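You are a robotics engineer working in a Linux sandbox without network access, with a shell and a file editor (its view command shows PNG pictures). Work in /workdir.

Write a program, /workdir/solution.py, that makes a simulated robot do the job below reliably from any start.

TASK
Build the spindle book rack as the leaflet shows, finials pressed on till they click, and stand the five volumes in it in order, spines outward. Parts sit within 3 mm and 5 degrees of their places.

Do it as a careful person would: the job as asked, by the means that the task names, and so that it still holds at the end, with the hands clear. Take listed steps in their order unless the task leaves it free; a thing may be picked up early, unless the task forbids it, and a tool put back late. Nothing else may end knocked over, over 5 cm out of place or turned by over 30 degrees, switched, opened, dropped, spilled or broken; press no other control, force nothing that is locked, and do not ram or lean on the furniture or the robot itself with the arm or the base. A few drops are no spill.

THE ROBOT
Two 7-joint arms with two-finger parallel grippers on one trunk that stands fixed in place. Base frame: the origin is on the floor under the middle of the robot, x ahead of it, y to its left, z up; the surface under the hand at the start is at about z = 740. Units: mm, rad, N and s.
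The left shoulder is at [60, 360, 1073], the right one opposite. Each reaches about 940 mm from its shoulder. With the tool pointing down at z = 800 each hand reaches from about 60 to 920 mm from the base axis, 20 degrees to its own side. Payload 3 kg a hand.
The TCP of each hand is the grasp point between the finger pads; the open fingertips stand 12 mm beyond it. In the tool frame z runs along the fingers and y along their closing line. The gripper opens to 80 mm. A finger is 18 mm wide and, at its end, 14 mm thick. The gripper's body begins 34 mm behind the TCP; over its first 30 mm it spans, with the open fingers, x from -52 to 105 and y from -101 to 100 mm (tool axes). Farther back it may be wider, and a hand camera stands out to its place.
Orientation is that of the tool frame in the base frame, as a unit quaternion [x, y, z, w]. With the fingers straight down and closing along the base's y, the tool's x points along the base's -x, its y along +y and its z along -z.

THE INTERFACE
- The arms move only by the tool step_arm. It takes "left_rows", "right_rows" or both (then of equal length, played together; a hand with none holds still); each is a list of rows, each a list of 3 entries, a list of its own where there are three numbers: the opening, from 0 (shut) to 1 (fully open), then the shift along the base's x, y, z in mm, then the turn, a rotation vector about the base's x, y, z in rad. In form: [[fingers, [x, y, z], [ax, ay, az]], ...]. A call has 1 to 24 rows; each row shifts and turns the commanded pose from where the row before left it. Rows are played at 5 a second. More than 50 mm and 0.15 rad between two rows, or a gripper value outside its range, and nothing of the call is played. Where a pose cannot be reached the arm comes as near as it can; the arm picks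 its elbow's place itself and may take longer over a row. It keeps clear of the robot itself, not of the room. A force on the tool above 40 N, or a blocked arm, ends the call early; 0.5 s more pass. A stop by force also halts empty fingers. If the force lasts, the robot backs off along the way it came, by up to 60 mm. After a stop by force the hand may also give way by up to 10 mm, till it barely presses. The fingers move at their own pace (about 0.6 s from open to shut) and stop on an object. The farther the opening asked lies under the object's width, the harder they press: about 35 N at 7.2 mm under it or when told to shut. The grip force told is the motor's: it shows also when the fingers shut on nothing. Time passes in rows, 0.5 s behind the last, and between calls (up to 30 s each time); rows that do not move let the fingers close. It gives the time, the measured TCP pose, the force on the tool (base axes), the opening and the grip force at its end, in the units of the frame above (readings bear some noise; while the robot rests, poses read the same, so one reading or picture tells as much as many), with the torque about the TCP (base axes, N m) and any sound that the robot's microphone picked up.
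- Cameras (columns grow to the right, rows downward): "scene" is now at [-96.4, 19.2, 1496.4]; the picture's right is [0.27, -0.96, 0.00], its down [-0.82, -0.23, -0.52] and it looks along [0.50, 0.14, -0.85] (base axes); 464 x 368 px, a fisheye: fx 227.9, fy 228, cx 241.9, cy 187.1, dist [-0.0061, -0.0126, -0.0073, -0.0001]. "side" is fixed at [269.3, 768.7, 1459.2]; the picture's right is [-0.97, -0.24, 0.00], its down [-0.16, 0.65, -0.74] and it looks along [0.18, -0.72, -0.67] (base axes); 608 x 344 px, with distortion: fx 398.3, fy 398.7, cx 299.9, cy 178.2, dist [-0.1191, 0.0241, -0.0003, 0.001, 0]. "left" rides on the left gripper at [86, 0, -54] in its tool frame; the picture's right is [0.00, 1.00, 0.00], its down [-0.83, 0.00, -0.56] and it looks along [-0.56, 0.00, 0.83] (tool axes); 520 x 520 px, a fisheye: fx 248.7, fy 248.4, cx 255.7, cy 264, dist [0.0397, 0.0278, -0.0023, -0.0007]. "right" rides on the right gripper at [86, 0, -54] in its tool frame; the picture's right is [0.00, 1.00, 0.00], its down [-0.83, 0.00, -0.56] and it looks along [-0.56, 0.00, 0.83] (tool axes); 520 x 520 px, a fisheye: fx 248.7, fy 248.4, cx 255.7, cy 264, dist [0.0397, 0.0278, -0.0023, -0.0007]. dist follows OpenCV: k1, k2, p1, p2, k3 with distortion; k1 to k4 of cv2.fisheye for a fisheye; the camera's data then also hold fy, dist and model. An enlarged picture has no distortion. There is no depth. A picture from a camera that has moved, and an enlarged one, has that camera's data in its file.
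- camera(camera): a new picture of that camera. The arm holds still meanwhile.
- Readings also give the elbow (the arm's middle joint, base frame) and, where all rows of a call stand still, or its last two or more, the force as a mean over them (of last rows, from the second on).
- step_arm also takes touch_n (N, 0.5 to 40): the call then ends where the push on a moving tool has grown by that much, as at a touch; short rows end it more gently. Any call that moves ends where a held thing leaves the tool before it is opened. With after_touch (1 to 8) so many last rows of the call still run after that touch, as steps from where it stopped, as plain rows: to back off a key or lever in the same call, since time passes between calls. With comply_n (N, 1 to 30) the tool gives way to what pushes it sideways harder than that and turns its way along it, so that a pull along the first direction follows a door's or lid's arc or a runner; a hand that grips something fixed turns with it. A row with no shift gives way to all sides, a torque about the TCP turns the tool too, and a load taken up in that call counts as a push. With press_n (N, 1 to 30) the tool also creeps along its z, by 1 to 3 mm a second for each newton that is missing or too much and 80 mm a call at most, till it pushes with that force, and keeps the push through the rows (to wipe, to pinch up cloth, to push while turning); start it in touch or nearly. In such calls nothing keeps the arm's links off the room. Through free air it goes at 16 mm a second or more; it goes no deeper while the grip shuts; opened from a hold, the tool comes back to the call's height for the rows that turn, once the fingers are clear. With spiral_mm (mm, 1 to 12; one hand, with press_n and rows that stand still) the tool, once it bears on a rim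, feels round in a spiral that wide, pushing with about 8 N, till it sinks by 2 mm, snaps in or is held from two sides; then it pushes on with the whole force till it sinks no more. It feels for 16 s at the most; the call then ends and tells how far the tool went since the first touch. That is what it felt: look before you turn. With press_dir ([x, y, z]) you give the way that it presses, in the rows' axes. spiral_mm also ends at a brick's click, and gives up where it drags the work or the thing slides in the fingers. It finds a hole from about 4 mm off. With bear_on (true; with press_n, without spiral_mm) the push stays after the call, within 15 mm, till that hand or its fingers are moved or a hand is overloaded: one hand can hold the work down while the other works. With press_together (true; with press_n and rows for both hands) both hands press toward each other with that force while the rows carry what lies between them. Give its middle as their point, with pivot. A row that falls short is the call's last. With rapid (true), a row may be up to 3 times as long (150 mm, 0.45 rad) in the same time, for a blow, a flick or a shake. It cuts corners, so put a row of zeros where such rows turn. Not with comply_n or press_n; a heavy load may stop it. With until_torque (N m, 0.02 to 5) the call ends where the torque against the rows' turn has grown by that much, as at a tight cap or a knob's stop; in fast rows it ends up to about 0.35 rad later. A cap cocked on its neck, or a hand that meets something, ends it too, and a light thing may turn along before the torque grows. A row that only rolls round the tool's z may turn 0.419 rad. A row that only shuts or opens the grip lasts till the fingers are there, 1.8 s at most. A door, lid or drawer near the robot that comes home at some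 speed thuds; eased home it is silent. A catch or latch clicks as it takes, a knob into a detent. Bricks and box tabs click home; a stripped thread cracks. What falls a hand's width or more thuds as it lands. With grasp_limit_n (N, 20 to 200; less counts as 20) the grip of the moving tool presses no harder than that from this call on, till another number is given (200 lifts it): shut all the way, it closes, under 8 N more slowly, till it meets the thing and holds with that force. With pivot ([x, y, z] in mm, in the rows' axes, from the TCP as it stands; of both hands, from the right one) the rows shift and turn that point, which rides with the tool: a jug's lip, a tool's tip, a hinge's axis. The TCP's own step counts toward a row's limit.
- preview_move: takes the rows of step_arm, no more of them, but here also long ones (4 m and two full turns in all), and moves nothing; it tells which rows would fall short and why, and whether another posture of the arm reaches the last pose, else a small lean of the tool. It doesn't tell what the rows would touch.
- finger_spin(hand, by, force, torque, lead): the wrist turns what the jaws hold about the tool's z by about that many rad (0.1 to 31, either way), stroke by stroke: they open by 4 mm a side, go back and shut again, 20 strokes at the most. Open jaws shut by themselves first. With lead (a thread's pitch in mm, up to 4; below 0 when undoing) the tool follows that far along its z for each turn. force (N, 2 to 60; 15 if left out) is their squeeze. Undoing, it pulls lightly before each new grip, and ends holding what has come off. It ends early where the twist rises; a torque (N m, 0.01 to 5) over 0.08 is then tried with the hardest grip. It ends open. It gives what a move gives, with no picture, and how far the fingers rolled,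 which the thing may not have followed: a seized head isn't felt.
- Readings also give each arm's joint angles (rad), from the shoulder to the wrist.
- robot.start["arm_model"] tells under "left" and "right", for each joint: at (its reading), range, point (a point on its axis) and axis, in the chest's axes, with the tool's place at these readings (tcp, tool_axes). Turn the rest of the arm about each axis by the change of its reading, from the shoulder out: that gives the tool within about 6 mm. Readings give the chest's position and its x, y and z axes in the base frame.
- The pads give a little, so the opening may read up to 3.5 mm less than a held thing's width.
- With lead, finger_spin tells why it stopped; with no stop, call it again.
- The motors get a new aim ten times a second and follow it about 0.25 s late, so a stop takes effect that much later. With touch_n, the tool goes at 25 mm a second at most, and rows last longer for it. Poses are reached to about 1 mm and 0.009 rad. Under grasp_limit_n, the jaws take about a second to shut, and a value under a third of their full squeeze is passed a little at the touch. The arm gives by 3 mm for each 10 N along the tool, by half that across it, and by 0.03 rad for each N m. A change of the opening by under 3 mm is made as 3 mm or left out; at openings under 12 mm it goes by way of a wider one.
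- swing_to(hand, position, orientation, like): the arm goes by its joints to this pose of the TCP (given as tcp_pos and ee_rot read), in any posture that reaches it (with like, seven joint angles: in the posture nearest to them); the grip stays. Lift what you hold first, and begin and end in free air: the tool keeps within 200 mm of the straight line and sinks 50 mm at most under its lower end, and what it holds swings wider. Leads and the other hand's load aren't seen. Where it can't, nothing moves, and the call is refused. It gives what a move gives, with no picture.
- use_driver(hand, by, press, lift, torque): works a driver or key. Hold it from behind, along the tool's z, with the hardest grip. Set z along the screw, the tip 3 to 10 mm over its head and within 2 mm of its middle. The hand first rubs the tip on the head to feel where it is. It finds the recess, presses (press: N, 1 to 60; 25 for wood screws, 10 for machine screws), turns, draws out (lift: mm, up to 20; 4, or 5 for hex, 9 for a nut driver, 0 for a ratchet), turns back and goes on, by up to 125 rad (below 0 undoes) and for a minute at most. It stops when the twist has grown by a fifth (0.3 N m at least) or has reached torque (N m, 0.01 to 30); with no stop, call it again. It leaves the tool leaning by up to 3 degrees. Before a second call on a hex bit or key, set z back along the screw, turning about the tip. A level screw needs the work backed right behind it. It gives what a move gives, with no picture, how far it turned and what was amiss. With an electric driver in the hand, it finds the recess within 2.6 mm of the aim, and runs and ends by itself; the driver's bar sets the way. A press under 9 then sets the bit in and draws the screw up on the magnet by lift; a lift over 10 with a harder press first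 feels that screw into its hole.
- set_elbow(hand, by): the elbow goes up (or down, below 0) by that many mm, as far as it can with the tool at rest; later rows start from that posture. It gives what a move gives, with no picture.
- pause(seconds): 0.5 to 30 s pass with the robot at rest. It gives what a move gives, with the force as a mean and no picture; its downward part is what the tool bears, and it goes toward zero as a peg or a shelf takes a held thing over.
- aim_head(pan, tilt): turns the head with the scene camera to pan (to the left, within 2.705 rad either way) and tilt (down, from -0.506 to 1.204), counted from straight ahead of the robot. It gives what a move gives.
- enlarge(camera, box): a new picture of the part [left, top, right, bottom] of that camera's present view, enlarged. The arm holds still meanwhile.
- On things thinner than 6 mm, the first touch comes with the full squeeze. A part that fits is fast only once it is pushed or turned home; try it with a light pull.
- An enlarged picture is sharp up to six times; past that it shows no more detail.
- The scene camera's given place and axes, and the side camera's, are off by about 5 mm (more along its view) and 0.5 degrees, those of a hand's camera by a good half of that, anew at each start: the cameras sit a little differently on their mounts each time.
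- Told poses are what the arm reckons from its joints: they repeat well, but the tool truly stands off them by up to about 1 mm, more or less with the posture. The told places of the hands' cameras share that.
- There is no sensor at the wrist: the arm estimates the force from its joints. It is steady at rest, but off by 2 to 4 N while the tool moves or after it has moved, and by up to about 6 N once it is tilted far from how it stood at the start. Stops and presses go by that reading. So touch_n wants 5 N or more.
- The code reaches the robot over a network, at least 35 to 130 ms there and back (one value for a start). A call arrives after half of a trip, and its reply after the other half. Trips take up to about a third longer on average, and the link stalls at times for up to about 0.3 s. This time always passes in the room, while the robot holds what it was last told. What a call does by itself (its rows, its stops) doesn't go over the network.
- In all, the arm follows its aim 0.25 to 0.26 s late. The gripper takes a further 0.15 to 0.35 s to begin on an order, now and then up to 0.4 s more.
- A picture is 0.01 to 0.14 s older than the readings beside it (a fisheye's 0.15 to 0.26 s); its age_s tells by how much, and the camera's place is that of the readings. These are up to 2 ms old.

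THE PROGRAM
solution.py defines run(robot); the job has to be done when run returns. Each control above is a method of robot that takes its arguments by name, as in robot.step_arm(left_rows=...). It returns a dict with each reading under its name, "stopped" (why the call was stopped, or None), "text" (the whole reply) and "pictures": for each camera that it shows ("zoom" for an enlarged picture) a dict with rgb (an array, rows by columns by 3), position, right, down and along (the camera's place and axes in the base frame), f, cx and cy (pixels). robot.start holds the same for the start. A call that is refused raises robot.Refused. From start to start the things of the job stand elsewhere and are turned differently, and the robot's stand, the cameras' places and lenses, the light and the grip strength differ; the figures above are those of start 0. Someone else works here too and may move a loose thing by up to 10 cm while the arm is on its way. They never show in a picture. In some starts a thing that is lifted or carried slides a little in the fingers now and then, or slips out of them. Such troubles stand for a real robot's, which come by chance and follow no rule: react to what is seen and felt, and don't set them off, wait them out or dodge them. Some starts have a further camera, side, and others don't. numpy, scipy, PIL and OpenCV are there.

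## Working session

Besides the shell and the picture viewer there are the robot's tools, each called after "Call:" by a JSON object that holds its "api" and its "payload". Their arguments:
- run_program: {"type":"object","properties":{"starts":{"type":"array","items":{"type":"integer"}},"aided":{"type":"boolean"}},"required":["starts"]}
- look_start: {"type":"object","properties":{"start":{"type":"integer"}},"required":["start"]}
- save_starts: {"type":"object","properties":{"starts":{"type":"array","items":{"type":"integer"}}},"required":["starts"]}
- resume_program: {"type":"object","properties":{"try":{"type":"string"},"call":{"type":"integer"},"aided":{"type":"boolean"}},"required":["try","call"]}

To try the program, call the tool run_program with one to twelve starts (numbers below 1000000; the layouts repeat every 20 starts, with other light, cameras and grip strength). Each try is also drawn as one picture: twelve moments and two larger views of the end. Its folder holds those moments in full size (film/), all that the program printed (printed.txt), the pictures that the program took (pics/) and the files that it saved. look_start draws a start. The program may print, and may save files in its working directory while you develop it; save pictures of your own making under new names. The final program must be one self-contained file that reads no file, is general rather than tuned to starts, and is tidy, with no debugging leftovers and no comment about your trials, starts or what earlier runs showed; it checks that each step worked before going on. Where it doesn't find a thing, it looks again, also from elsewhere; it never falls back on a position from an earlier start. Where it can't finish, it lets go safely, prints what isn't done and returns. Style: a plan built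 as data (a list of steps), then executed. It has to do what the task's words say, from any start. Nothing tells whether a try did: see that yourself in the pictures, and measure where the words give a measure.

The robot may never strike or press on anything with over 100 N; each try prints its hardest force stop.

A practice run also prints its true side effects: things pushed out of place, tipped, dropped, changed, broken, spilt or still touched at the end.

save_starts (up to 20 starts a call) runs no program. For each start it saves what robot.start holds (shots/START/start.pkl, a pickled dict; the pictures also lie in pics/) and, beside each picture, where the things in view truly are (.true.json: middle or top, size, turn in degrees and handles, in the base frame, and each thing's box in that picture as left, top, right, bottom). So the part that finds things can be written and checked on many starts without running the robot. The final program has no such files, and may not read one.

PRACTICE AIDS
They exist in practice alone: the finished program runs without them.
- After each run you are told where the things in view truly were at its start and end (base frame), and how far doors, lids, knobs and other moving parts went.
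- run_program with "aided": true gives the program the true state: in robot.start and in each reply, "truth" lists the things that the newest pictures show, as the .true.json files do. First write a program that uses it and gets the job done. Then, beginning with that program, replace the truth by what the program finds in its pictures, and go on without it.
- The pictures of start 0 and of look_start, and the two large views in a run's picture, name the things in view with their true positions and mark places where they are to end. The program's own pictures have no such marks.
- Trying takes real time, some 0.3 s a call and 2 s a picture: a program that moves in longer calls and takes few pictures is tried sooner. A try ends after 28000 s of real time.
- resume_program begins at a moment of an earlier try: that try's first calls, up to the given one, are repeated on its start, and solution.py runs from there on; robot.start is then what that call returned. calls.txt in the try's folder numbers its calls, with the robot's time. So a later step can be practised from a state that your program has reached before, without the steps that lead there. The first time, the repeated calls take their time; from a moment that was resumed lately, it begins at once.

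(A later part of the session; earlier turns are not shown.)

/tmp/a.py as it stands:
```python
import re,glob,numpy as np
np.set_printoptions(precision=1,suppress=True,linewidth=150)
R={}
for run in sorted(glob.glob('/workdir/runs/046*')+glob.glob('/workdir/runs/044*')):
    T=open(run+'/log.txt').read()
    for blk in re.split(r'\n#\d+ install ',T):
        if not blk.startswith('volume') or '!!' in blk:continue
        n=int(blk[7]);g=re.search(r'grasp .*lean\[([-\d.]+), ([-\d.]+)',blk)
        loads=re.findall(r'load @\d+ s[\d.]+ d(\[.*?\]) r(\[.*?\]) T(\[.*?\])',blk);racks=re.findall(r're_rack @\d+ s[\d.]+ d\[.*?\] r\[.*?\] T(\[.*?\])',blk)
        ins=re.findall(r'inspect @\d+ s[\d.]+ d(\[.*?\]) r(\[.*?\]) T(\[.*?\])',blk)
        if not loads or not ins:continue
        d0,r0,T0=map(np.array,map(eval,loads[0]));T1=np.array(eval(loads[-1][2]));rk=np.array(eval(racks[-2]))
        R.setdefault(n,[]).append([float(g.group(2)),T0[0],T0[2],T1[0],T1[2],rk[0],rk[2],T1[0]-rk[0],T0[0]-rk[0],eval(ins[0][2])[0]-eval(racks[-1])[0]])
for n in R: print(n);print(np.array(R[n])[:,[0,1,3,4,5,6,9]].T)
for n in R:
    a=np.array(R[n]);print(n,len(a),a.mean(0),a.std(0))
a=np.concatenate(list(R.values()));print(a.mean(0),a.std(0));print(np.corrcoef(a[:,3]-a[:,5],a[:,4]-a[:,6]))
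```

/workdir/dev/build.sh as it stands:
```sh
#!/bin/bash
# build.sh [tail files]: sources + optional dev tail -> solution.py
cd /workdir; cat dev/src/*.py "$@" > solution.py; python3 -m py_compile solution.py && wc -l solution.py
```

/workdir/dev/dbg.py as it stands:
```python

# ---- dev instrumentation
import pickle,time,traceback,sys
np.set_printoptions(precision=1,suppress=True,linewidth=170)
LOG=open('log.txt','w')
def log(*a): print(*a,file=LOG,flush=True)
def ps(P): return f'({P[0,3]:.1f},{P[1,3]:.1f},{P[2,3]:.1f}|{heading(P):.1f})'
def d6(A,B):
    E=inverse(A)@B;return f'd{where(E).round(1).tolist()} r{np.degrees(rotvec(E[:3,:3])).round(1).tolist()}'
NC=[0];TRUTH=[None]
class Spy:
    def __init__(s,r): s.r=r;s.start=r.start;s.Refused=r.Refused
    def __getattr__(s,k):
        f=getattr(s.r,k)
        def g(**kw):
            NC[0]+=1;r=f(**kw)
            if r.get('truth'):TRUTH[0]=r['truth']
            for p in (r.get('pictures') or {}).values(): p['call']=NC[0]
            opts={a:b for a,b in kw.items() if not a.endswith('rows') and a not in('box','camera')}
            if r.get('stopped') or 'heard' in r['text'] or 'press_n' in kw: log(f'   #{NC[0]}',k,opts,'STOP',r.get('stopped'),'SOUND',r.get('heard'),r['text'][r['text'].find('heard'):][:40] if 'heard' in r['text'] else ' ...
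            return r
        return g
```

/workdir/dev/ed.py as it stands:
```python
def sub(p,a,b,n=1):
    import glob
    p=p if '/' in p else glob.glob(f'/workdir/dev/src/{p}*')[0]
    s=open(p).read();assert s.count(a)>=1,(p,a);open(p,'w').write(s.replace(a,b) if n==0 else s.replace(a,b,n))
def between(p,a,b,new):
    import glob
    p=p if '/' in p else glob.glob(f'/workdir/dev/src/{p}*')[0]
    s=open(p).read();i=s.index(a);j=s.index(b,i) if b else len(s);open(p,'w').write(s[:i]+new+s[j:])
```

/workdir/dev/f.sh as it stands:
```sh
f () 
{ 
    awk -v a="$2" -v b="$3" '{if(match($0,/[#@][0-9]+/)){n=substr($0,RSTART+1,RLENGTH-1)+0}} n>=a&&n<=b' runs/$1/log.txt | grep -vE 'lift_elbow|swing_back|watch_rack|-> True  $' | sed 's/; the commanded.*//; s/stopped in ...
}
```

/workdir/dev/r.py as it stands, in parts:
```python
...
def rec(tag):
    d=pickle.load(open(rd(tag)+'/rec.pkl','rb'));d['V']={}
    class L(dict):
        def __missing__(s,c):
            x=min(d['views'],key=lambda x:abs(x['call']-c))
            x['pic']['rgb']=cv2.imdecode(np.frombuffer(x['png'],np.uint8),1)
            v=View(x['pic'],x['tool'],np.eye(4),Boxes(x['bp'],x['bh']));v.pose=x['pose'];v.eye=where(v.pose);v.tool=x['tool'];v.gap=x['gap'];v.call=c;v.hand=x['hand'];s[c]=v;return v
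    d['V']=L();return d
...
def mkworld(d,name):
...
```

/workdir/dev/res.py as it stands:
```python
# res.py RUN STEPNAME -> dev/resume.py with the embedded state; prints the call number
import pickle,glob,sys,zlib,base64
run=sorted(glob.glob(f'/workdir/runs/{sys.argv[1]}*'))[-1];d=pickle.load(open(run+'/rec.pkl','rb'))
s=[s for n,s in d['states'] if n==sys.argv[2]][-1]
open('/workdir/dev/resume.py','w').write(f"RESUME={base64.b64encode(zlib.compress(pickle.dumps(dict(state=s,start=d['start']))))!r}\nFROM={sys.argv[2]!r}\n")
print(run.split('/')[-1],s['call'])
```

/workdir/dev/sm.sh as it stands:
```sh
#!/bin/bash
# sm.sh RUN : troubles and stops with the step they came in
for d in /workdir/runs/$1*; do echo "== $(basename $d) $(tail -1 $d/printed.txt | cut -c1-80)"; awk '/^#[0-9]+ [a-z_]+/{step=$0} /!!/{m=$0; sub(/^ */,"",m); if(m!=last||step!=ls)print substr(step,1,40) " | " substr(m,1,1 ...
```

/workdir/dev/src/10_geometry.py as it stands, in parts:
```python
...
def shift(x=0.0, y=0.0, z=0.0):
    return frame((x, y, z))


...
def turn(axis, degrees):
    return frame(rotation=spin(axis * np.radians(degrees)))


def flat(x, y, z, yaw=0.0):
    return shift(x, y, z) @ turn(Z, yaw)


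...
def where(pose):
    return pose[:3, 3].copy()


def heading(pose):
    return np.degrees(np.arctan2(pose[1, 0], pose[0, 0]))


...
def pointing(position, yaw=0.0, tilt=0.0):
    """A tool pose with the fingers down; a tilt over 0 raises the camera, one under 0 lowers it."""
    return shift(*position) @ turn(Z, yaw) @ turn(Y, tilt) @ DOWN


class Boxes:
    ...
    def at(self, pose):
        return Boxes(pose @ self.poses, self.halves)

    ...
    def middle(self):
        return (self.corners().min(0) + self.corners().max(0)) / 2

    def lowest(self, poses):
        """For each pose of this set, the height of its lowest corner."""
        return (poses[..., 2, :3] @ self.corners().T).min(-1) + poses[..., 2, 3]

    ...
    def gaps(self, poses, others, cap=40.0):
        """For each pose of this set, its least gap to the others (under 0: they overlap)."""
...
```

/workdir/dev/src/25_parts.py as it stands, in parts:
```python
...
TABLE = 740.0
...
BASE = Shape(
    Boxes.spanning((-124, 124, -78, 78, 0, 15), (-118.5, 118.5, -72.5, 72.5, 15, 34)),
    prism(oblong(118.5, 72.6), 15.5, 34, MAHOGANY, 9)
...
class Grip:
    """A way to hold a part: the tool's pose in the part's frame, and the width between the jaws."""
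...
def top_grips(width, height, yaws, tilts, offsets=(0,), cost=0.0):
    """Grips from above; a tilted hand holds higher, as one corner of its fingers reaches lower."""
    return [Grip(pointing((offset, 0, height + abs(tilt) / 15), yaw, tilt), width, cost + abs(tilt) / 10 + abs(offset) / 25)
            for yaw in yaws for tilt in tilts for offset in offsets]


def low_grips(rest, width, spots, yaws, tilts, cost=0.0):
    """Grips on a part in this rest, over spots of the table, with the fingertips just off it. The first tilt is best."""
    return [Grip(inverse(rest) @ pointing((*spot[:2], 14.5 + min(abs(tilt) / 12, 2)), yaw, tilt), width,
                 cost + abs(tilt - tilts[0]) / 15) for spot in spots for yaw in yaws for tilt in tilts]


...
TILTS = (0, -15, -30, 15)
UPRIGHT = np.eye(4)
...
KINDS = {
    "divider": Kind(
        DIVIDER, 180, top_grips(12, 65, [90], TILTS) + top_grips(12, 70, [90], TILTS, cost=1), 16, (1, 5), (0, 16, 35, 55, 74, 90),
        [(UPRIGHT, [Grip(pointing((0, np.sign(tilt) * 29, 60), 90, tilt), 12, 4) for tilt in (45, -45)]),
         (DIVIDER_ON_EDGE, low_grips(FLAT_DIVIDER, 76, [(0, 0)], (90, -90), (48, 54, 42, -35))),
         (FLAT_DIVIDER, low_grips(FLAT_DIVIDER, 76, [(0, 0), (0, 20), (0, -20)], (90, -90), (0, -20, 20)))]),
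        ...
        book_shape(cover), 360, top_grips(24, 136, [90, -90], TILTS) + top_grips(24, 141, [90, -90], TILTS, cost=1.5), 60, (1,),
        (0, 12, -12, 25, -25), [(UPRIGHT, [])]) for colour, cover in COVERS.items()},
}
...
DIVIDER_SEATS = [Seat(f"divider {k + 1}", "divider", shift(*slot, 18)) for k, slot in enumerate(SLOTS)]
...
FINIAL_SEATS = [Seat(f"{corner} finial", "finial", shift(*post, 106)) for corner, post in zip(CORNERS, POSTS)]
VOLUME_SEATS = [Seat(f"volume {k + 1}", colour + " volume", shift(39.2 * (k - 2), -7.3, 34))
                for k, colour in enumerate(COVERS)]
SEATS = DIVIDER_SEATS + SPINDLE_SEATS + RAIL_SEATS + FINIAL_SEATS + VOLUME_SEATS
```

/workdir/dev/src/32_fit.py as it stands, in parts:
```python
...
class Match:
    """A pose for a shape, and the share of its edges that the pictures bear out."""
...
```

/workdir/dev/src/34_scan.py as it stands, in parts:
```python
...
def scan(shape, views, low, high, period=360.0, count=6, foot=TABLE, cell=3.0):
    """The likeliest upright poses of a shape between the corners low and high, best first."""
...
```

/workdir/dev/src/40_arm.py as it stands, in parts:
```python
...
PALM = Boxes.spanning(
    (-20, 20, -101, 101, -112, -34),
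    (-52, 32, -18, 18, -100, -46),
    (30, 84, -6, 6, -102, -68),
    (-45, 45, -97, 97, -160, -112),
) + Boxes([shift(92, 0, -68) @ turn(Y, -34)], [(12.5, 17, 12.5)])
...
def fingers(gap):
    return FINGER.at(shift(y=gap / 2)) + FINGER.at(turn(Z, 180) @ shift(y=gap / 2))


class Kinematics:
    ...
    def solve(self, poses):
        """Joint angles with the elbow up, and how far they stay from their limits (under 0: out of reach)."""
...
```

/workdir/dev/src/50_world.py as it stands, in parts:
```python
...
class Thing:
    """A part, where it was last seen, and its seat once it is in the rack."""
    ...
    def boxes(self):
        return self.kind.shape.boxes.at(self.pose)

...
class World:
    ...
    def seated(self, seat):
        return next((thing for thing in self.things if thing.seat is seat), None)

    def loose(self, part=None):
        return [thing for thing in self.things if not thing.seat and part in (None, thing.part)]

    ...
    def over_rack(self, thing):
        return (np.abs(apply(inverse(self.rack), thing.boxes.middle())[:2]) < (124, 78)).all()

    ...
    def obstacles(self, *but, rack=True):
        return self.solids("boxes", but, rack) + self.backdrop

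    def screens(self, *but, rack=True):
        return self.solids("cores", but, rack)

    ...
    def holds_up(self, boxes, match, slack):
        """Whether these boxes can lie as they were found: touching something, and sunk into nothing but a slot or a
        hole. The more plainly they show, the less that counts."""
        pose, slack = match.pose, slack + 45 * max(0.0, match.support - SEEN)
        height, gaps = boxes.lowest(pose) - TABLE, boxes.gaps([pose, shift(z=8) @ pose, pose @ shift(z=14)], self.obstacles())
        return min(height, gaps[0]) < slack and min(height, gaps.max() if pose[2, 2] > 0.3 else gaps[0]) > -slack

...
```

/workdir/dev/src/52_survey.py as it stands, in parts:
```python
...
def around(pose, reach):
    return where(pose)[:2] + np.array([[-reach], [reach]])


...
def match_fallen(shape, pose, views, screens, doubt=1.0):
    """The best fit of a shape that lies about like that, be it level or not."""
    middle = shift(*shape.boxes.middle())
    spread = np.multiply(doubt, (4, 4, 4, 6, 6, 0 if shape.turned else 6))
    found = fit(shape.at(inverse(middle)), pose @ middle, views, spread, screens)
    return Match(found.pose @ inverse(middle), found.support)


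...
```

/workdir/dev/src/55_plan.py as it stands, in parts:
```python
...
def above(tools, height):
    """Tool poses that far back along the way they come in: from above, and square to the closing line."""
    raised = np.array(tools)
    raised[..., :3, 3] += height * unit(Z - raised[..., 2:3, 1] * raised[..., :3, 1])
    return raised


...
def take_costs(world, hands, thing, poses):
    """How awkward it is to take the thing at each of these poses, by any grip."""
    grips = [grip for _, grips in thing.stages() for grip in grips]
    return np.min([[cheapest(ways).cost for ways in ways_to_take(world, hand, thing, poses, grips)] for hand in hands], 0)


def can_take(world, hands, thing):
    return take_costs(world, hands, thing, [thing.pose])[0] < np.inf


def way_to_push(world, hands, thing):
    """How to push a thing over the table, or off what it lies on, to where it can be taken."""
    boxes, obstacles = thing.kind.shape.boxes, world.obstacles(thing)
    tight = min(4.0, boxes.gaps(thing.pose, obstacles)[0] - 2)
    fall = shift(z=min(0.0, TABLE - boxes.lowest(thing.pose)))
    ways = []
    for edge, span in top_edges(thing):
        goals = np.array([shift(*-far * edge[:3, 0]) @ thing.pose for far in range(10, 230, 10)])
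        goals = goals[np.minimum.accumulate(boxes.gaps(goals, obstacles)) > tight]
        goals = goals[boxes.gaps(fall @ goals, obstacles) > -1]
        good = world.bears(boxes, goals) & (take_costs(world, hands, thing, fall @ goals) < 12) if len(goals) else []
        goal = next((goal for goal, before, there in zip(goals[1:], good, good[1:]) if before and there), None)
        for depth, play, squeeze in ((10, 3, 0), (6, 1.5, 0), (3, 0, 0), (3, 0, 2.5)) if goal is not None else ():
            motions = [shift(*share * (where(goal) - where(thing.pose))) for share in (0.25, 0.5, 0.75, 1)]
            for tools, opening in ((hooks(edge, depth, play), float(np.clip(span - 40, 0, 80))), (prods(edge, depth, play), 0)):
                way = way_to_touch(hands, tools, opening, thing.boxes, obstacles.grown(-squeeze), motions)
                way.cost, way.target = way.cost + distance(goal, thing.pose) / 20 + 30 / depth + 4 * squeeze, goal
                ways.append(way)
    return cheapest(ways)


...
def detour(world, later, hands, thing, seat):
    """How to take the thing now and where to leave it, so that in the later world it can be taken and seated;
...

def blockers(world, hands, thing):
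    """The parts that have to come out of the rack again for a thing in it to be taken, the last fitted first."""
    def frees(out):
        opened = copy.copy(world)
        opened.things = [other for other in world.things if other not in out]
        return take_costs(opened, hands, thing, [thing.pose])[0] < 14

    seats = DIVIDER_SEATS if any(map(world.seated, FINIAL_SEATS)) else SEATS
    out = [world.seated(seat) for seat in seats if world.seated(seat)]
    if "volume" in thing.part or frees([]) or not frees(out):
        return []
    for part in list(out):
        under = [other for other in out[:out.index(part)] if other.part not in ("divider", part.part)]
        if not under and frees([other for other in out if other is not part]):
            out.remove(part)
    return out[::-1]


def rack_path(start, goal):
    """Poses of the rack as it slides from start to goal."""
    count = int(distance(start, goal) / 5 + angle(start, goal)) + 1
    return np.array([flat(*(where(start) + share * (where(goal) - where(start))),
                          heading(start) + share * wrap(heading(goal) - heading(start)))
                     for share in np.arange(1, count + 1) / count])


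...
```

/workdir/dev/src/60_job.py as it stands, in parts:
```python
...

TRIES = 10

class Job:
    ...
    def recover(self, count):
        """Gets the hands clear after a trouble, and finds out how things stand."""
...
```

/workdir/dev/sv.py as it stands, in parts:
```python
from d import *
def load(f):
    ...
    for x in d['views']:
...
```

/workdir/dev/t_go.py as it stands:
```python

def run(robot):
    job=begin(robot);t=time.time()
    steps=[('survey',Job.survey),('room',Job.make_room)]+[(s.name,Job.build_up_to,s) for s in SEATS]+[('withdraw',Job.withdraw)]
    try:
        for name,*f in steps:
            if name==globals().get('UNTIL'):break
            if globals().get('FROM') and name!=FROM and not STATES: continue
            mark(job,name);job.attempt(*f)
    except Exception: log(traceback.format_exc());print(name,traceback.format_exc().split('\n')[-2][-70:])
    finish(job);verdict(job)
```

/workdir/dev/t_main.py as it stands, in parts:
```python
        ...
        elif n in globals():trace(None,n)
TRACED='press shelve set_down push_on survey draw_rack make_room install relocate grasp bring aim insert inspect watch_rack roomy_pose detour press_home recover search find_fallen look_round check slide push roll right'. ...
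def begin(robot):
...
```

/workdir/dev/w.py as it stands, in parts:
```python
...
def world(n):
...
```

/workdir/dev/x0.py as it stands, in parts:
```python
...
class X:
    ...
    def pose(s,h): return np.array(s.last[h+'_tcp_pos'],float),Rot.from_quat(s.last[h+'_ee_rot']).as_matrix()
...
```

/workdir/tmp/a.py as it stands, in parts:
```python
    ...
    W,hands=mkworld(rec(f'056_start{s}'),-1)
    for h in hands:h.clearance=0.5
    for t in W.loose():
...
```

View /workdir/tmp/o.png

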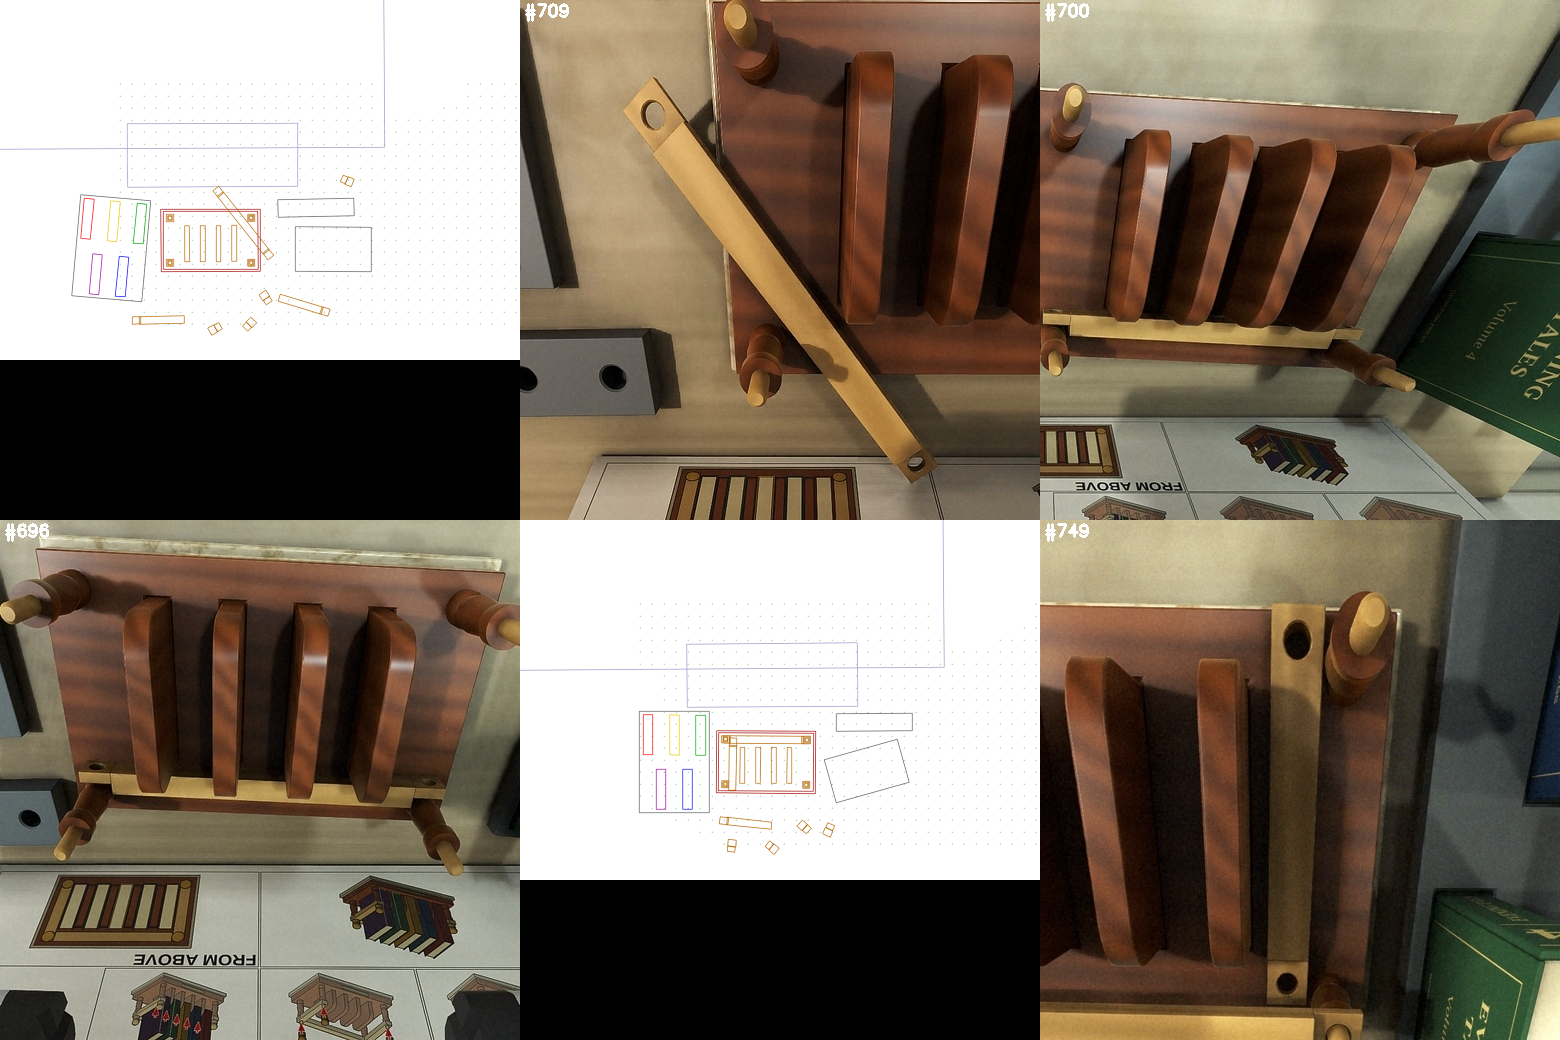

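```bash
cd /workdir && dev/py - <<'E'
from ed import *
sub('55','''        return take_costs(opened, hands, thing, [thing.pose])[0] < 14
''','''        return can_take(opened, hands, thing) or way_to_push(opened, hands, thing).cost < np.inf
''')
E
sed -i "s/FROM={sys.argv\[2\]!r}/FROM={sys.argv[-1]!r}/" dev/res.py; dev/build.sh; dev/py tmp/a.py; cat > tmp/b.py <<'E'
from r import *
d=rec('056_start303')
W,hands=mkworld(d,-1)
cs=[v['call'] for v in d['views'] if 686<=v['call']<=707];print(cs)
V=[d['V'][c] for c in cs]
kind=KINDS['long rail'];shape=kind.shape
reg=around(shift(600,60),110)
for roll in (0,90):
  for level in (25,34,48):
    rest = turn(X, roll) @ shift(*-shape.boxes.middle())
    rest = shift(z=-shape.boxes.lowest(rest)) @ rest
    ms=scan(shape.at(rest), V, *reg, 360, 4, TABLE + level)
    print(roll,level,[(shape.boxes.at(m.pose@rest).middle().round().tolist(),round(heading(m.pose)),round(m.support,2),bool(W.holds_up(shape.boxes,Match(m.pose@rest,m.support),8))) for m in ms])
for roll in (90,-90):
    P=W.rack@shift(-1.5,47,43)@turn(X,roll)@shift(z=-7)
    m=match_fallen(shape,P,V,W.screens());print(m.support,shape.boxes.at(m.pose).middle(),heading(m.pose),shape.boxes.lowest(m.pose),W.holds_up(shape.boxes,m,5), shape.boxes.gaps(m.pose,W.obstacles()))
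print(where(W.rack),heading(W.rack))
E
dev/py tmp/b.py; . dev/f.sh; f 056_start303 671 710 | grep -a "search\|slipp"
```

```text
2331 solution.py
300 long rail [82. 43. 40.] [ 0.01 -0.02  1.  ] ['divider 4', 'divider 3'] 0.3s
    divider 4 4.8 1.2 [ 530. -340.  740.]
    divider 3 4.5 1.6 [ 290. -250.  740.]
   thing 10.197025346733277 3.8689657043573833
319 short rail [-83.  -6.  40.] [ 0.01 -0.01  1.  ] [] 0.0s
   thing inf inf
310 finial [-85.  30.  43.] [-1.    0.01  0.03] ['right rail', 'left rail', 'back rail', 'front left spindle', 'back left spindle'] 29.0s
    right rail 2.4 1.5 [500. 170. 740.]
    left rail 3.4 2.5 [ 530. -100.  740.]
    back rail 6.5 2.9 [ 590. -460.  740.]
    front left spindle 1.5 1.3 [500.  80. 740.]
    back left spindle 2.0 1.4 [560. 140. 740.]
   thing inf inf
[695, 699, 703, 707]
0 25 [([496.0, 34.0, 772.0], -95, 0.35, False), ([502.0, 142.0, 772.0], -86, 0.33, False), ([604.0, 61.0, 772.0], 81, 0.33, True), ([613.0, 46.0, 772.0], -92, 0.33, False)]
0 34 [([499.0, 31.0, 781.0], -97, 0.33, False), ([502.0, 76.0, 781.0], 87, 0.33, False), ([505.0, 142.0, 781.0], 95, 0.33, False), ([598.0, 67.0, 781.0], -97, 0.33, True)]
0 48 [([598.0, 73.0, 795.0], 81, 0.34, False), ([499.0, 43.0, 795.0], 84, 0.33, False), ([499.0, 28.0, 795.0], 84, 0.33, False), ([502.0, 106.0, 795.0], 92, 0.31, False)]
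90 25 [([614.0, 91.0, 774.0], -92, 0.38, False), ([613.0, 70.0, 774.0], 87, 0.37, False), ([502.0, 139.0, 774.0], 92, 0.36, False), ([493.0, 13.0, 774.0], 87, 0.35, False)]
90 34 [([605.0, 91.0, 783.0], -95, 0.4, False), ([495.0, 23.0, 783.0], 84, 0.38, False), ([502.0, 127.0, 783.0], 92, 0.38, False), ([610.0, 73.0, 783.0], 87, 0.37, False)]
90 48 [([498.0, 38.0, 797.0], 84, 0.42, False), ([707.0, 13.0, 797.0], -92, 0.41, False), ([502.0, 115.0, 797.0], 92, 0.39, False), ([707.0, -2.0, 797.0], -92, 0.38, False)]
0.660216054608745 [599.99  69.56 785.6 ] -92.74462464930346 774.5647841441948 False [-11.66]
0.6962579534959423 [599.61  71.93 783.03] -93.67126783546011 770.1983293520007 True [-5.95]
[550.6   72.6  740.05] -92.4195838419371
  !! the long rail slipped out of the jaws
 !! the long rail slipped out of the jaws
 #689 search long rail(605.9,70.2,895.1|87.4) 110
```

```bash
cd /workdir && dev/py - <<'E'
from ed import *
between('55','def blockers(','def rack_path(','''def blockers(world, hands, thing):
    """The parts that have to come out of the rack again for a thing in it to be taken, or else to be pushed clear;
    the last fitted comes first."""
    def frees(out, push):
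        opened = copy.copy(world)
        opened.things = [other for other in world.things if other not in out]
        return way_to_push(opened, hands, thing).cost < np.inf if push else can_take(opened, hands, thing)

    seats = DIVIDER_SEATS if any(map(world.seated, FINIAL_SEATS)) else SEATS
    out = [world.seated(seat) for seat in seats if world.seated(seat)]
    for push in (False, True):
        if "volume" in thing.part or frees([], push):
            break
        if frees(out, push):
            for part in list(out):
                under = [other for other in out[:out.index(part)] if other.part not in ("divider", part.part)]
                if not under and frees([other for other in out if other is not part], push):
                    out.remove(part)
            return out[::-1]
    return []


''')
sub('55','''    fall = shift(z=min(0.0, TABLE - boxes.lowest(thing.pose)))
''','''    fall = shift(z=1.5 if world.over_rack(thing) else min(0.0, TABLE - boxes.lowest(thing.pose)))
''')
sub('55','''    """How to push a thing over the table, or off what it lies on, to where it can be taken."""''','''    """How to push a thing over the table or the base, or off what else it lies on, to where it can be taken."""''')
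sub('60','TRIES = 10','TRIES = 14')
E
sed -i "s/ slide push roll right'/ slide push roll right dig_out'/" dev/t_main.py; dev/build.sh; dev/py tmp/a.py
```

```text
2335 solution.py
300 long rail [82. 43. 40.] [ 0.01 -0.02  1.  ] ['divider 4', 'divider 3'] 0.3s
    divider 4 4.8 1.2 [ 530. -340.  740.]
    divider 3 4.5 1.6 [ 290. -250.  740.]
   thing 10.197025346733277 3.8689657043573833
319 short rail [-83.  -6.  40.] [ 0.01 -0.01  1.  ] ['back rail', 'front left spindle', 'back left spindle', 'divider 2', 'divider 1'] 11.6s
    back rail 4.5 1.4 [ 500. -400.  740.]
    front left spindle 1.6 1.2 [ 470. -580.  740.]
    back left spindle 3.0 1.5 [ 290. -190.  740.]
    divider 2 4.8 1.2 [ 530. -460.  740.]
    divider 1 3.0 3.3 [ 350. -250.  740.]
   thing inf inf
310 finial [-85.  30.  43.] [-1.    0.01  0.03] ['right rail', 'left rail', 'back rail', 'back left spindle', 'divider 2', 'divider 1'] 0.7s
    right rail 2.4 1.5 [500. 170. 740.]
    left rail 3.4 2.5 [ 530. -100.  740.]
    back rail 6.5 2.9 [ 590. -460.  740.]
    back left spindle 2.0 1.3 [500.  80. 740.]
    divider 2 5.2 1.2 [ 530. -370.  740.]
    divider 1 2.8 1.3 [ 530. -580.  740.]
   thing 11.335097095997057 5.161774458456383
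```

```bash
cd /workdir && dev/py - <<'E'
from ed import *
sub('25','(-118.5, 118.5, -72.5, 72.5, 15, 34))','(-118.5, 118.5, -72.5, 72.5, 15, 32.5))')
sub('55','shift(z=1.5 if world.over_rack(thing) else','shift(z=0.0 if world.over_rack(thing) else')
E
dev/build.sh; sed -i 's/clearance=0.5/clearance=2/' tmp/a.py; dev/py tmp/a.py | grep -v "^  "; python3 dev/res.py 056_start310 end 'back left finial'; echo "UNTIL='back right finial'" > tmp/until.py; dev/build.sh dev/dbg.py dev/t_main.py dev/resume.py tmp/until.py dev/t_go.py
```

```text
2335 solution.py
300 long rail [82. 43. 40.] [ 0.01 -0.02  1.  ] ['front right spindle', 'divider 4', 'divider 3'] 0.2s
319 short rail [-83.  -6.  40.] [ 0.01 -0.01  1.  ] ['back rail', 'front left spindle', 'back left spindle', 'divider 3', 'divider 2', 'divider 1'] 10.9s
310 finial [-85.  30.  43.] [-1.    0.01  0.03] ['right rail', 'left rail', 'back rail', 'back left spindle', 'divider 2', 'divider 1'] 0.6s
056_start310 801
2523 solution.py
```

Call:
{"api": "resume_program", "payload": {"try": "056_start310", "call": 801, "aided": true}}

```text
start 310: the program ran to its end; ended at 1975 s after 489 calls; force stops 0; side effects: none; picture: runs/057_start310/film.png
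truly, at the start (base frame, mm): rack base middle [675.0, 58.0, 757.0], turned -94.0 degrees; spindle middle [795.0, -110.0, 796.0], turned 0.0 degrees; spindle middle [795.0, -160.0, 796.0], turned 0.0 degrees; spindle middle [795.0, -210.0, 796.0], turned 0.0 degrees; spindle middle [795.0, -260.0, 796.0], turned 0.0 degrees; long rail middle [477.0, 43.0, 747.0], turned -99.0 degrees; short rail middle [546.0, 137.0, 747.0], turned 12.0 degrees; short rail middle [554.0, -26.0, 747.0], turned 5.0 degrees; divider middle [685.0, -113.0, 784.0], turned -90.0 degrees; divider middle [685.0, -161.0, 784.0], turned -90.0 degrees; divider middle [685.0, -209.0, 784.0], turned -90.0 degrees; divider middle [685.0, -257.0, 784.0], turned -90.0 degrees; red volume middle [763.0, 381.0, 817.0], turned -90.0 degrees; blue volume middle [627.0, 282.0, 817.0], turned -90.0 degrees; yellow volume middle [763.0, 315.0, 817.0], turned -90.0 degrees; green volume middle [763.0, 249.0, 817.0], turned -90.0 degrees
truly, at the end (base frame, mm): rack base middle [675.0, 58.0, 757.0], turned -94.0 degrees; spindle middle [612.0, -40.0, 808.0], turned 11.0 degrees; spindle middle [627.0, 164.0, 808.0], turned 26.0 degrees; spindle middle [724.0, -48.0, 808.0], turned 11.0 degrees; spindle middle [739.0, 155.0, 808.0], turned 28.0 degrees; long rail middle [731.0, 53.0, 839.0], turned -94.0 degrees; short rail middle [683.0, 160.0, 839.0], turned -94.0 degrees; short rail middle [667.0, -44.0, 839.0], turned -95.0 degrees; divider middle [663.0, -1.0, 796.0], turned -94.0 degrees; divider middle [666.0, 39.0, 796.0], turned -94.0 degrees; divider middle [671.0, 117.0, 796.0], turned -94.0 degrees; divider middle [669.0, 78.0, 796.0], turned -94.0 degrees; red volume middle [763.0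, 381.0, 817.0], turned -90.0 degrees; blue volume middle [627.0, 282.0, 817.0], turned -90.0 degrees; yellow volume middle [763.0, 315.0, 817.0], turned -90.0 degrees; green volume middle [763.0, 249.0, 817.0], turned -90.0 degrees
off: volume 1:[-250.0, 73.3, -28.0]t0 volume 2:[-180.9, -55.5, -28.0]t0 volume 3:[-262.5, 77.9, -28.0]t0 volume 4:[-235.9, 82.5, -28.0]t0 4 clicks 1 248 MB
```

```bash
cd /workdir && dev/sm.sh 057 | cut -c1-150; python3 dev/res.py 056_start319 end 'left rail'; echo "UNTIL='back left finial'" > tmp/until.py; dev/build.sh dev/dbg.py dev/t_main.py dev/resume.py tmp/until.py dev/t_go.py
```

```text
== 057_start310 off: volume 1:[-250.0, 73.3, -28.0]t0 volume 2:[-180.9, -55.5, -28.0]t0 volume 3
056_start319 784
2523 solution.py
```

Call:
{"api": "resume_program", "payload": {"try": "056_start319", "call": 784, "aided": true}}

```text
start 319: the program ran to its end; ended at 2149 s after 586 calls; force stops 0; side effects: none; picture: runs/058_start319/film.png
truly, at the start (base frame, mm): rack base middle [507.0, 35.0, 757.0], turned -91.0 degrees; spindle middle [595.0, -160.0, 796.0], turned 0.0 degrees; spindle middle [595.0, -210.0, 796.0], turned 0.0 degrees; spindle middle [595.0, -260.0, 796.0], turned 0.0 degrees; spindle middle [595.0, -310.0, 796.0], turned 0.0 degrees; long rail middle [391.0, 30.0, 747.0], turned -87.0 degrees; short rail middle [342.0, 86.0, 747.0], turned -6.0 degrees; short rail middle [302.0, -255.0, 747.0], turned -149.0 degrees; divider middle [454.0, -146.0, 784.0], turned -74.0 degrees; divider middle [467.0, -193.0, 784.0], turned -74.0 degrees; divider middle [480.0, -239.0, 784.0], turned -74.0 degrees; divider middle [493.0, -285.0, 784.0], turned -74.0 degrees; red volume middle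 [563.0, 331.0, 817.0], turned -90.0 degrees; blue volume middle [427.0, 232.0, 817.0], turned -90.0 degrees; yellow volume middle [563.0, 265.0, 817.0], turned -90.0 degrees; green volume middle [563.0, 199.0, 817.0], turned -90.0 degrees
truly, at the end (base frame, mm): rack base middle [496.0, 35.0, 757.0], turned -91.0 degrees; spindle middle [553.0, 137.0, 808.0], turned -77.0 degrees; spindle middle [439.0, -66.0, 808.0], turned 161.0 degrees; spindle middle [441.0, 138.0, 808.0], turned 52.0 degrees; spindle middle [551.0, -67.0, 808.0], turned 29.0 degrees; long rail middle [552.0, 35.0, 839.0], turned -90.0 degrees; short rail middle [494.0, -67.0, 839.0], turned -91.0 degrees; short rail middle [497.0, 138.0, 839.0], turned -91.0 degrees; divider middle [489.0, 94.0, 796.0], turned -91.0 degrees; divider middle [487.0, -24.0, 796.0], turned -91.0 degrees; divider middle [488.0, 16.0, 796.0], turned 90.0 degrees; divider middle [488.0, 55.0, 796.0], turned -90.0 degrees; red volume middle [563.0, 331.0, 817.0], turned -90.0 degrees; blue volume middle [427.0, 232.0, 817.0], turned -90.0 degrees; yellow volume middle [563.0, 265.0, 817.0], turned -90.0 degrees; green volume middle [563.0, 199.0, 817.0], turned -90.0 degrees
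off: volume 1:[-218.7, 69.8, -28.0]t0 volume 2:[-156.6, -64.4, -28.0]t0 volume 3:[-231.1, 71.0, -28.0]t0 volume 4:[-204.3, 72.1, -28.0]t0 4 clicks 0 304 MB
```

```bash
cd /workdir && dev/sm.sh 058 | cut -c1-150; python3 dev/res.py 056_start313 end 'volume 2'; cat > tmp/until.py <<'E'
_begin=begin
def begin(robot):
    job=_begin(robot);NC[0]=1070
    for h in job.hands:h.opening=h.gap
    job.world.lost=[Thing('blue volume',flat(508.6,240.7,870,-90))];job.recover(0);return job
E
dev/build.sh dev/dbg.py dev/t_main.py dev/resume.py tmp/until.py dev/t_go.py
```

```text
== 058_start319 off: volume 1:[-218.7, 69.8, -28.0]t0 volume 2:[-156.6, -64.4, -28.0]t0 volume 3
056_start313 2031
2527 solution.py
```

Call:
{"api": "resume_program", "payload": {"try": "056_start313", "call": 1175, "aided": true}}

```text
start 313: the program ran to its end; ended at 1798 s after 62 calls; force stops 0; side effects: none; picture: runs/059_start313/film.png
truly, at the start (base frame, mm): rack base middle [577.0, 110.0, 757.0], turned -90.0 degrees; spindle middle [637.0, -81.0, 796.0], turned -4.0 degrees; spindle middle [634.0, -131.0, 796.0], turned -4.0 degrees; spindle middle [630.0, -181.0, 796.0], turned -4.0 degrees; spindle middle [627.0, -231.0, 796.0], turned -4.0 degrees; long rail middle [308.0, 47.0, 747.0], turned -90.0 degrees; short rail middle [435.0, 163.0, 747.0], turned -7.0 degrees; short rail middle [414.0, 28.0, 747.0], turned -116.0 degrees; divider middle [524.0, -73.0, 784.0], turned -90.0 degrees; divider middle [524.0, -121.0, 784.0], turned -90.0 degrees; divider middle [524.0, -169.0, 784.0], turned -90.0 degrees; divider middle [524.0, -217.0, 784.0], turned -90.0 degrees; red volume middle [613.0, 431.0, 817.0], turned -90.0 degrees; blue volume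 middle [477.0, 332.0, 817.0], turned -90.0 degrees; yellow volume middle [613.0, 365.0, 817.0], turned -90.0 degrees; green volume middle [613.0, 299.0, 817.0], turned -90.0 degrees
truly, at the end (base frame, mm): rack base middle [549.0, 110.0, 757.0], turned -89.0 degrees; spindle middle [605.0, 212.0, 808.0], turned -57.0 degrees; spindle middle [492.0, 208.0, 808.0], turned 45.0 degrees; spindle middle [495.0, 7.0, 808.0], turned 32.0 degrees; spindle middle [607.0, 8.0, 808.0], turned 12.0 degrees; long rail middle [606.0, 109.0, 839.0], turned -89.0 degrees; short rail middle [551.0, 7.0, 839.0], turned -90.0 degrees; short rail middle [549.0, 209.0, 839.0], turned -87.0 degrees; divider middle [541.0, 168.0, 796.0], turned -89.0 degrees; divider middle [542.0, 51.0, 796.0], turned -89.0 degrees; divider middle [541.0, 90.0, 796.0], turned -89.0 degrees; divider middle [541.0, 130.0, 796.0], turned -89.0 degrees; red volume middle [541.0, 186.0, 845.0], turned -88.0 degrees; blue volume middle [496.0, 244.0, 822.0], turned -93.0 degrees; yellow volume middle [613.0, 365.0, 817.0], turned -90.0 degrees; green volume middle [613.0, 299.0, 817.0], turned -90.0 degrees
volume 2 <run_path>.Trouble: the blue volume cannot be got at
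off: front left spindle:[2.5, 0.7, 0.0]t3 left rail:[2.5, 1.8, 0.0]t2 volume 2:[-95.7, -42.7, -23.0]t21 volume 3:[-253.8, 76.4, -28.0]t0 5 clicks 0 152 MB
```

```bash
cd /workdir && . dev/f.sh; f 059_start313 0 1110 170 | head -20; dev/build.sh; cat > tmp/a.py <<'E'
from r import *
W,hands=mkworld(rec('059_start313'),-1)
t=W.loose('blue volume')[0];print(t.pose.round(2))
obst=W.obstacles(t)
for g in t.kind.grips:
    tool=t.pose@g.pose
    body=PALM+fingers(33)
    print(where(g.pose).round(),g.cost,tool[2,:3].round(2),[round(float(PALM.gaps(above(tool,l),obst)[0])) for l in (0,30,90)],[round(float(fingers(33).gaps(above(tool,l),obst)[0])) for l in (0,15,30)],[h.kinematics.solve(tool)[1].round(2)[0] for h in hands])
E
dev/py tmp/a.py
```

```text
#1070 recover 0
 #1072 search blue volume(508.6,240.7,870.0|-90.0) 110
  #1088 find_fallen (.,.)
   -> M(497.2,269.5,755.5|87.4) s0.82t21 M(521.1,111.6,835.8|90.1) s0.32t22 M(521.1,135.7,832.7|-89.1) s0.31t12  (4s)
  search @1105 s0.74 d[0.4,1.1,0.2] r[0.5,-0.2,-0.1]
#1105 install volume 2
 #1105 detour blue volume(496.1,269.9,755.8|-92.7) volume 2
  -> (NOWAY,NOWAY)  
 !! the blue volume cannot be got at
#1105 recover 0
#1107 install volume 2
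 #1107 detour blue volume(496.1,269.9,755.8|-92.7) volume 2
  -> (NOWAY,NOWAY)  
 !! the blue volume cannot be got at
#1107 recover 1
#1109 install volume 2
 #1109 detour blue volume(496.1,269.9,755.8|-92.7) volume 2
  -> (NOWAY,NOWAY)  
 !! the blue volume cannot be got at
#1109 recover 2
2335 solution.py
[[ -0.04   1.     0.01 496.13]
 [ -0.93  -0.04  -0.36 269.87]
 [ -0.36  -0.02   0.93 755.83]
 [  0.     0.     0.     1.  ]]
[  0.   0. 136.] 0.0 [ 0.02  0.36 -0.93] [-13, 17, 40] [-15, -14, -14] [np.float64(1.07), np.float64(0.62)]
[  0.   0. 137.] 1.5 [-0.22  0.36 -0.91] [-12, 18, 40] [-13, -17, -17] [np.float64(0.83), np.float64(0.49)]
[  0.   0. 138.] 3.0 [-0.45  0.36 -0.82] [-6, 19, 40] [-13, -18, -19] [np.float64(0.18), np.float64(0.44)]
[  0.   0. 137.] 1.5 [ 0.26  0.36 -0.9 ] [-18, 12, 40] [-19, -16, -16] [np.float64(0.89), np.float64(0.8)]
[  0.   0. 136.] 0.0 [-0.02 -0.36 -0.93] [-13, 17, 40] [-15, -14, -14] [np.float64(1.07), np.float64(0.62)]
[  0.   0. 137.] 1.5 [-0.26 -0.36 -0.9 ] [-18, 12, 40] [-19, -16, -16] [np.float64(0.89), np.float64(0.8)]
[  0.   0. 138.] 3.0 [-0.49 -0.36 -0.8 ] [-26, 4, 40] [-20, -17, -16] [np.float64(0.64), np.float64(0.99)]
[  0.   0. 137.] 1.5 [ 0.22 -0.36 -0.91] [-12, 18, 40] [-13, -17, -17] [np.float64(0.83), np.float64(0.49)]
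[  0.   0. 141.] 1.5 [ 0.02  0.36 -0.93] [-8, 22, 40] [-15, -14, -14] [np.float64(1.08), np.float64(0.62)]
[  0.   0. 142.] 3.0 [-0.22  0.36 -0.91] [-7, 22, 40] [-14, -17, -17] [np.float64(0.84), np.float64(0.49)]
[  0.   0. 143.] 4.5 [-0.45  0.36 -0.82] [-3, 23, 40] [-14, -19, -19] [np.float64(0.19), np.float64(0.44)]
[  0.   0. 142.] 3.0 [ 0.26  0.36 -0.9 ] [-13, 17, 40] [-18, -16, -16] [np.float64(0.9), np.float64(0.8)]
[  0.   0. 141.] 1.5 [-0.02 -0.36 -0.93] [-8, 22, 40] [-15, -14, -14] [np.float64(1.08), np.float64(0.62)]
[  0.   0. 142.] 3.0 [-0.26 -0.36 -0.9 ] [-13, 17, 40] [-18, -16, -16] [np.float64(0.9), np.float64(0.8)]
[  0.   0. 143.] 4.5 [-0.49 -0.36 -0.8 ] [-21, 7, 40] [-19, -17, -16] [np.float64(0.65), np.float64(0.99)]
[  0.   0. 142.] 3.0 [ 0.22 -0.36 -0.91] [-7, 22, 40] [-14, -17, -17] [np.float64(0.84), np.float64(0.49)]
```

```bash
cd /workdir && dev/py - <<'E'
from ed import *
sub('25','''def low_grips(''','''def end_grips(width, height, offset):
    """Grips from above on either end of a board."""
    return [Grip(shift(y=y) @ grip.pose, width, grip.cost + 3) for grip in top_grips(width, height, [90], TILTS) for y in (-offset, offset)]


def low_grips(''')
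sub('25','''[(UPRIGHT, [Grip(pointing((0, np.sign(tilt) * 29, 60), 90, tilt), 12, 4) for tilt in (45, -45)]),''','''[(UPRIGHT, end_grips(12, 67, 24) + [Grip(pointing((0, np.sign(tilt) * 29, 60), 90, tilt), 12, 4) for tilt in (45, -45)]),''')
sub('25','''(0, 12, -12, 25, -25), [(UPRIGHT, [])])''','''(0, 12, -12, 25, -25), [(UPRIGHT, end_grips(24, 137, 38))])''')
E
dev/build.sh; cat > tmp/a.py <<'E'
from r import *
W,hands=mkworld(rec('059_start313'),-1)
t=W.loose('blue volume')[0]
for c in (2,0.5,-1):
    for h in hands:h.clearance=c
    print([(w.cost,w.tool is not None and where(w.tool).round()) for w in detour(W,W,hands,t,VOLUME_SEATS[1])])
E
dev/py tmp/a.py; dev/build.sh dev/dbg.py dev/t_main.py dev/resume.py tmp/until.py dev/t_go.py
```

```text
2340 solution.py
[(np.float64(10.8792907061559), array([459., 222., 885.])), (np.float64(4.600810213995934), array([347.,   1., 877.]))]
[(np.float64(10.8792907061559), array([459., 222., 885.])), (np.float64(4.600810213995934), array([347.,   1., 877.]))]
[(np.float64(10.8792907061559), array([459., 222., 885.])), (np.float64(4.600810213995934), array([347.,   1., 877.]))]
2532 solution.py
```

```bash
cd /workdir && dev/py - <<'E'
from ed import *
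between('25','def end_grips(','def low_grips(','''def at_ends(grips, offset):
    """These grips on a board, moved toward either of its ends."""
    return [Grip(shift(y=y) @ grip.pose, grip.width, grip.cost + 3) for grip in grips for y in (-offset, offset)]


''')
sub('25','''[(UPRIGHT, end_grips(12, 67, 24) + [Grip(''','''[(UPRIGHT, at_ends(top_grips(12, 67, [90], TILTS), 24)
          + [Grip(''')
sub('25','end_grips(24, 137, 38)','at_ends(top_grips(24, 137, [90, -90], TILTS), 38)')
E
dev/build.sh dev/dbg.py dev/t_main.py dev/resume.py tmp/until.py dev/t_go.py
```

```text
2533 solution.py
```

Call:
{"api": "resume_program", "payload": {"try": "056_start313", "call": 1175, "aided": true}}

```text
start 313: the program ran to its end; ended at 1985 s after 194 calls; force stops 0; side effects: none; picture: runs/060_start313/film.png
truly, at the start (base frame, mm): rack base middle [577.0, 110.0, 757.0], turned -90.0 degrees; spindle middle [637.0, -81.0, 796.0], turned -4.0 degrees; spindle middle [634.0, -131.0, 796.0], turned -4.0 degrees; spindle middle [630.0, -181.0, 796.0], turned -4.0 degrees; spindle middle [627.0, -231.0, 796.0], turned -4.0 degrees; long rail middle [308.0, 47.0, 747.0], turned -90.0 degrees; short rail middle [435.0, 163.0, 747.0], turned -7.0 degrees; short rail middle [414.0, 28.0, 747.0], turned -116.0 degrees; divider middle [524.0, -73.0, 784.0], turned -90.0 degrees; divider middle [524.0, -121.0, 784.0], turned -90.0 degrees; divider middle [524.0, -169.0, 784.0], turned -90.0 degrees; divider middle [524.0, -217.0, 784.0], turned -90.0 degrees; red volume middle [613.0, 431.0, 817.0], turned -90.0 degrees; blue volume middle [477.0, 332.0, 817.0], turned -90.0 degrees; yellow volume middle [613.0, 365.0, 817.0], turned -90.0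 degrees; green volume middle [613.0, 299.0, 817.0], turned -90.0 degrees
truly, at the end (base frame, mm): rack base middle [549.0, 110.0, 757.0], turned -89.0 degrees; spindle middle [492.0, 211.0, 808.0], turned 45.0 degrees; spindle middle [495.0, 7.0, 808.0], turned 32.0 degrees; spindle middle [607.0, 8.0, 808.0], turned 12.0 degrees; long rail middle [606.0, 110.0, 839.0], turned -89.0 degrees; short rail middle [551.0, 7.0, 839.0], turned -89.0 degrees; short rail middle [549.0, 211.0, 839.0], turned -89.0 degrees; divider middle [541.0, 169.0, 796.0], turned -89.0 degrees; divider middle [542.0, 50.0, 796.0], turned -89.0 degrees; divider middle [541.0, 90.0, 796.0], turned -89.0 degrees; divider middle [541.0, 130.0, 796.0], turned -89.0 degrees; red volume middle [540.0, 188.0, 845.0], turned -88.0 degrees; blue volume middle [542.0, 149.0, 845.0], turned -89.0 degrees; yellow volume middle [540.0, 109.0, 845.0], turned -89.0 degrees; green volume middle [543.0, 70.0, 845.0], turned -90.0 degrees; purple volume middle [545.0, 32.0, 845.0], turned -89.0 degrees
off: back left spindle:[-0.5, -111.2, 0.0]t0 1 clicks 0 244 MB
```

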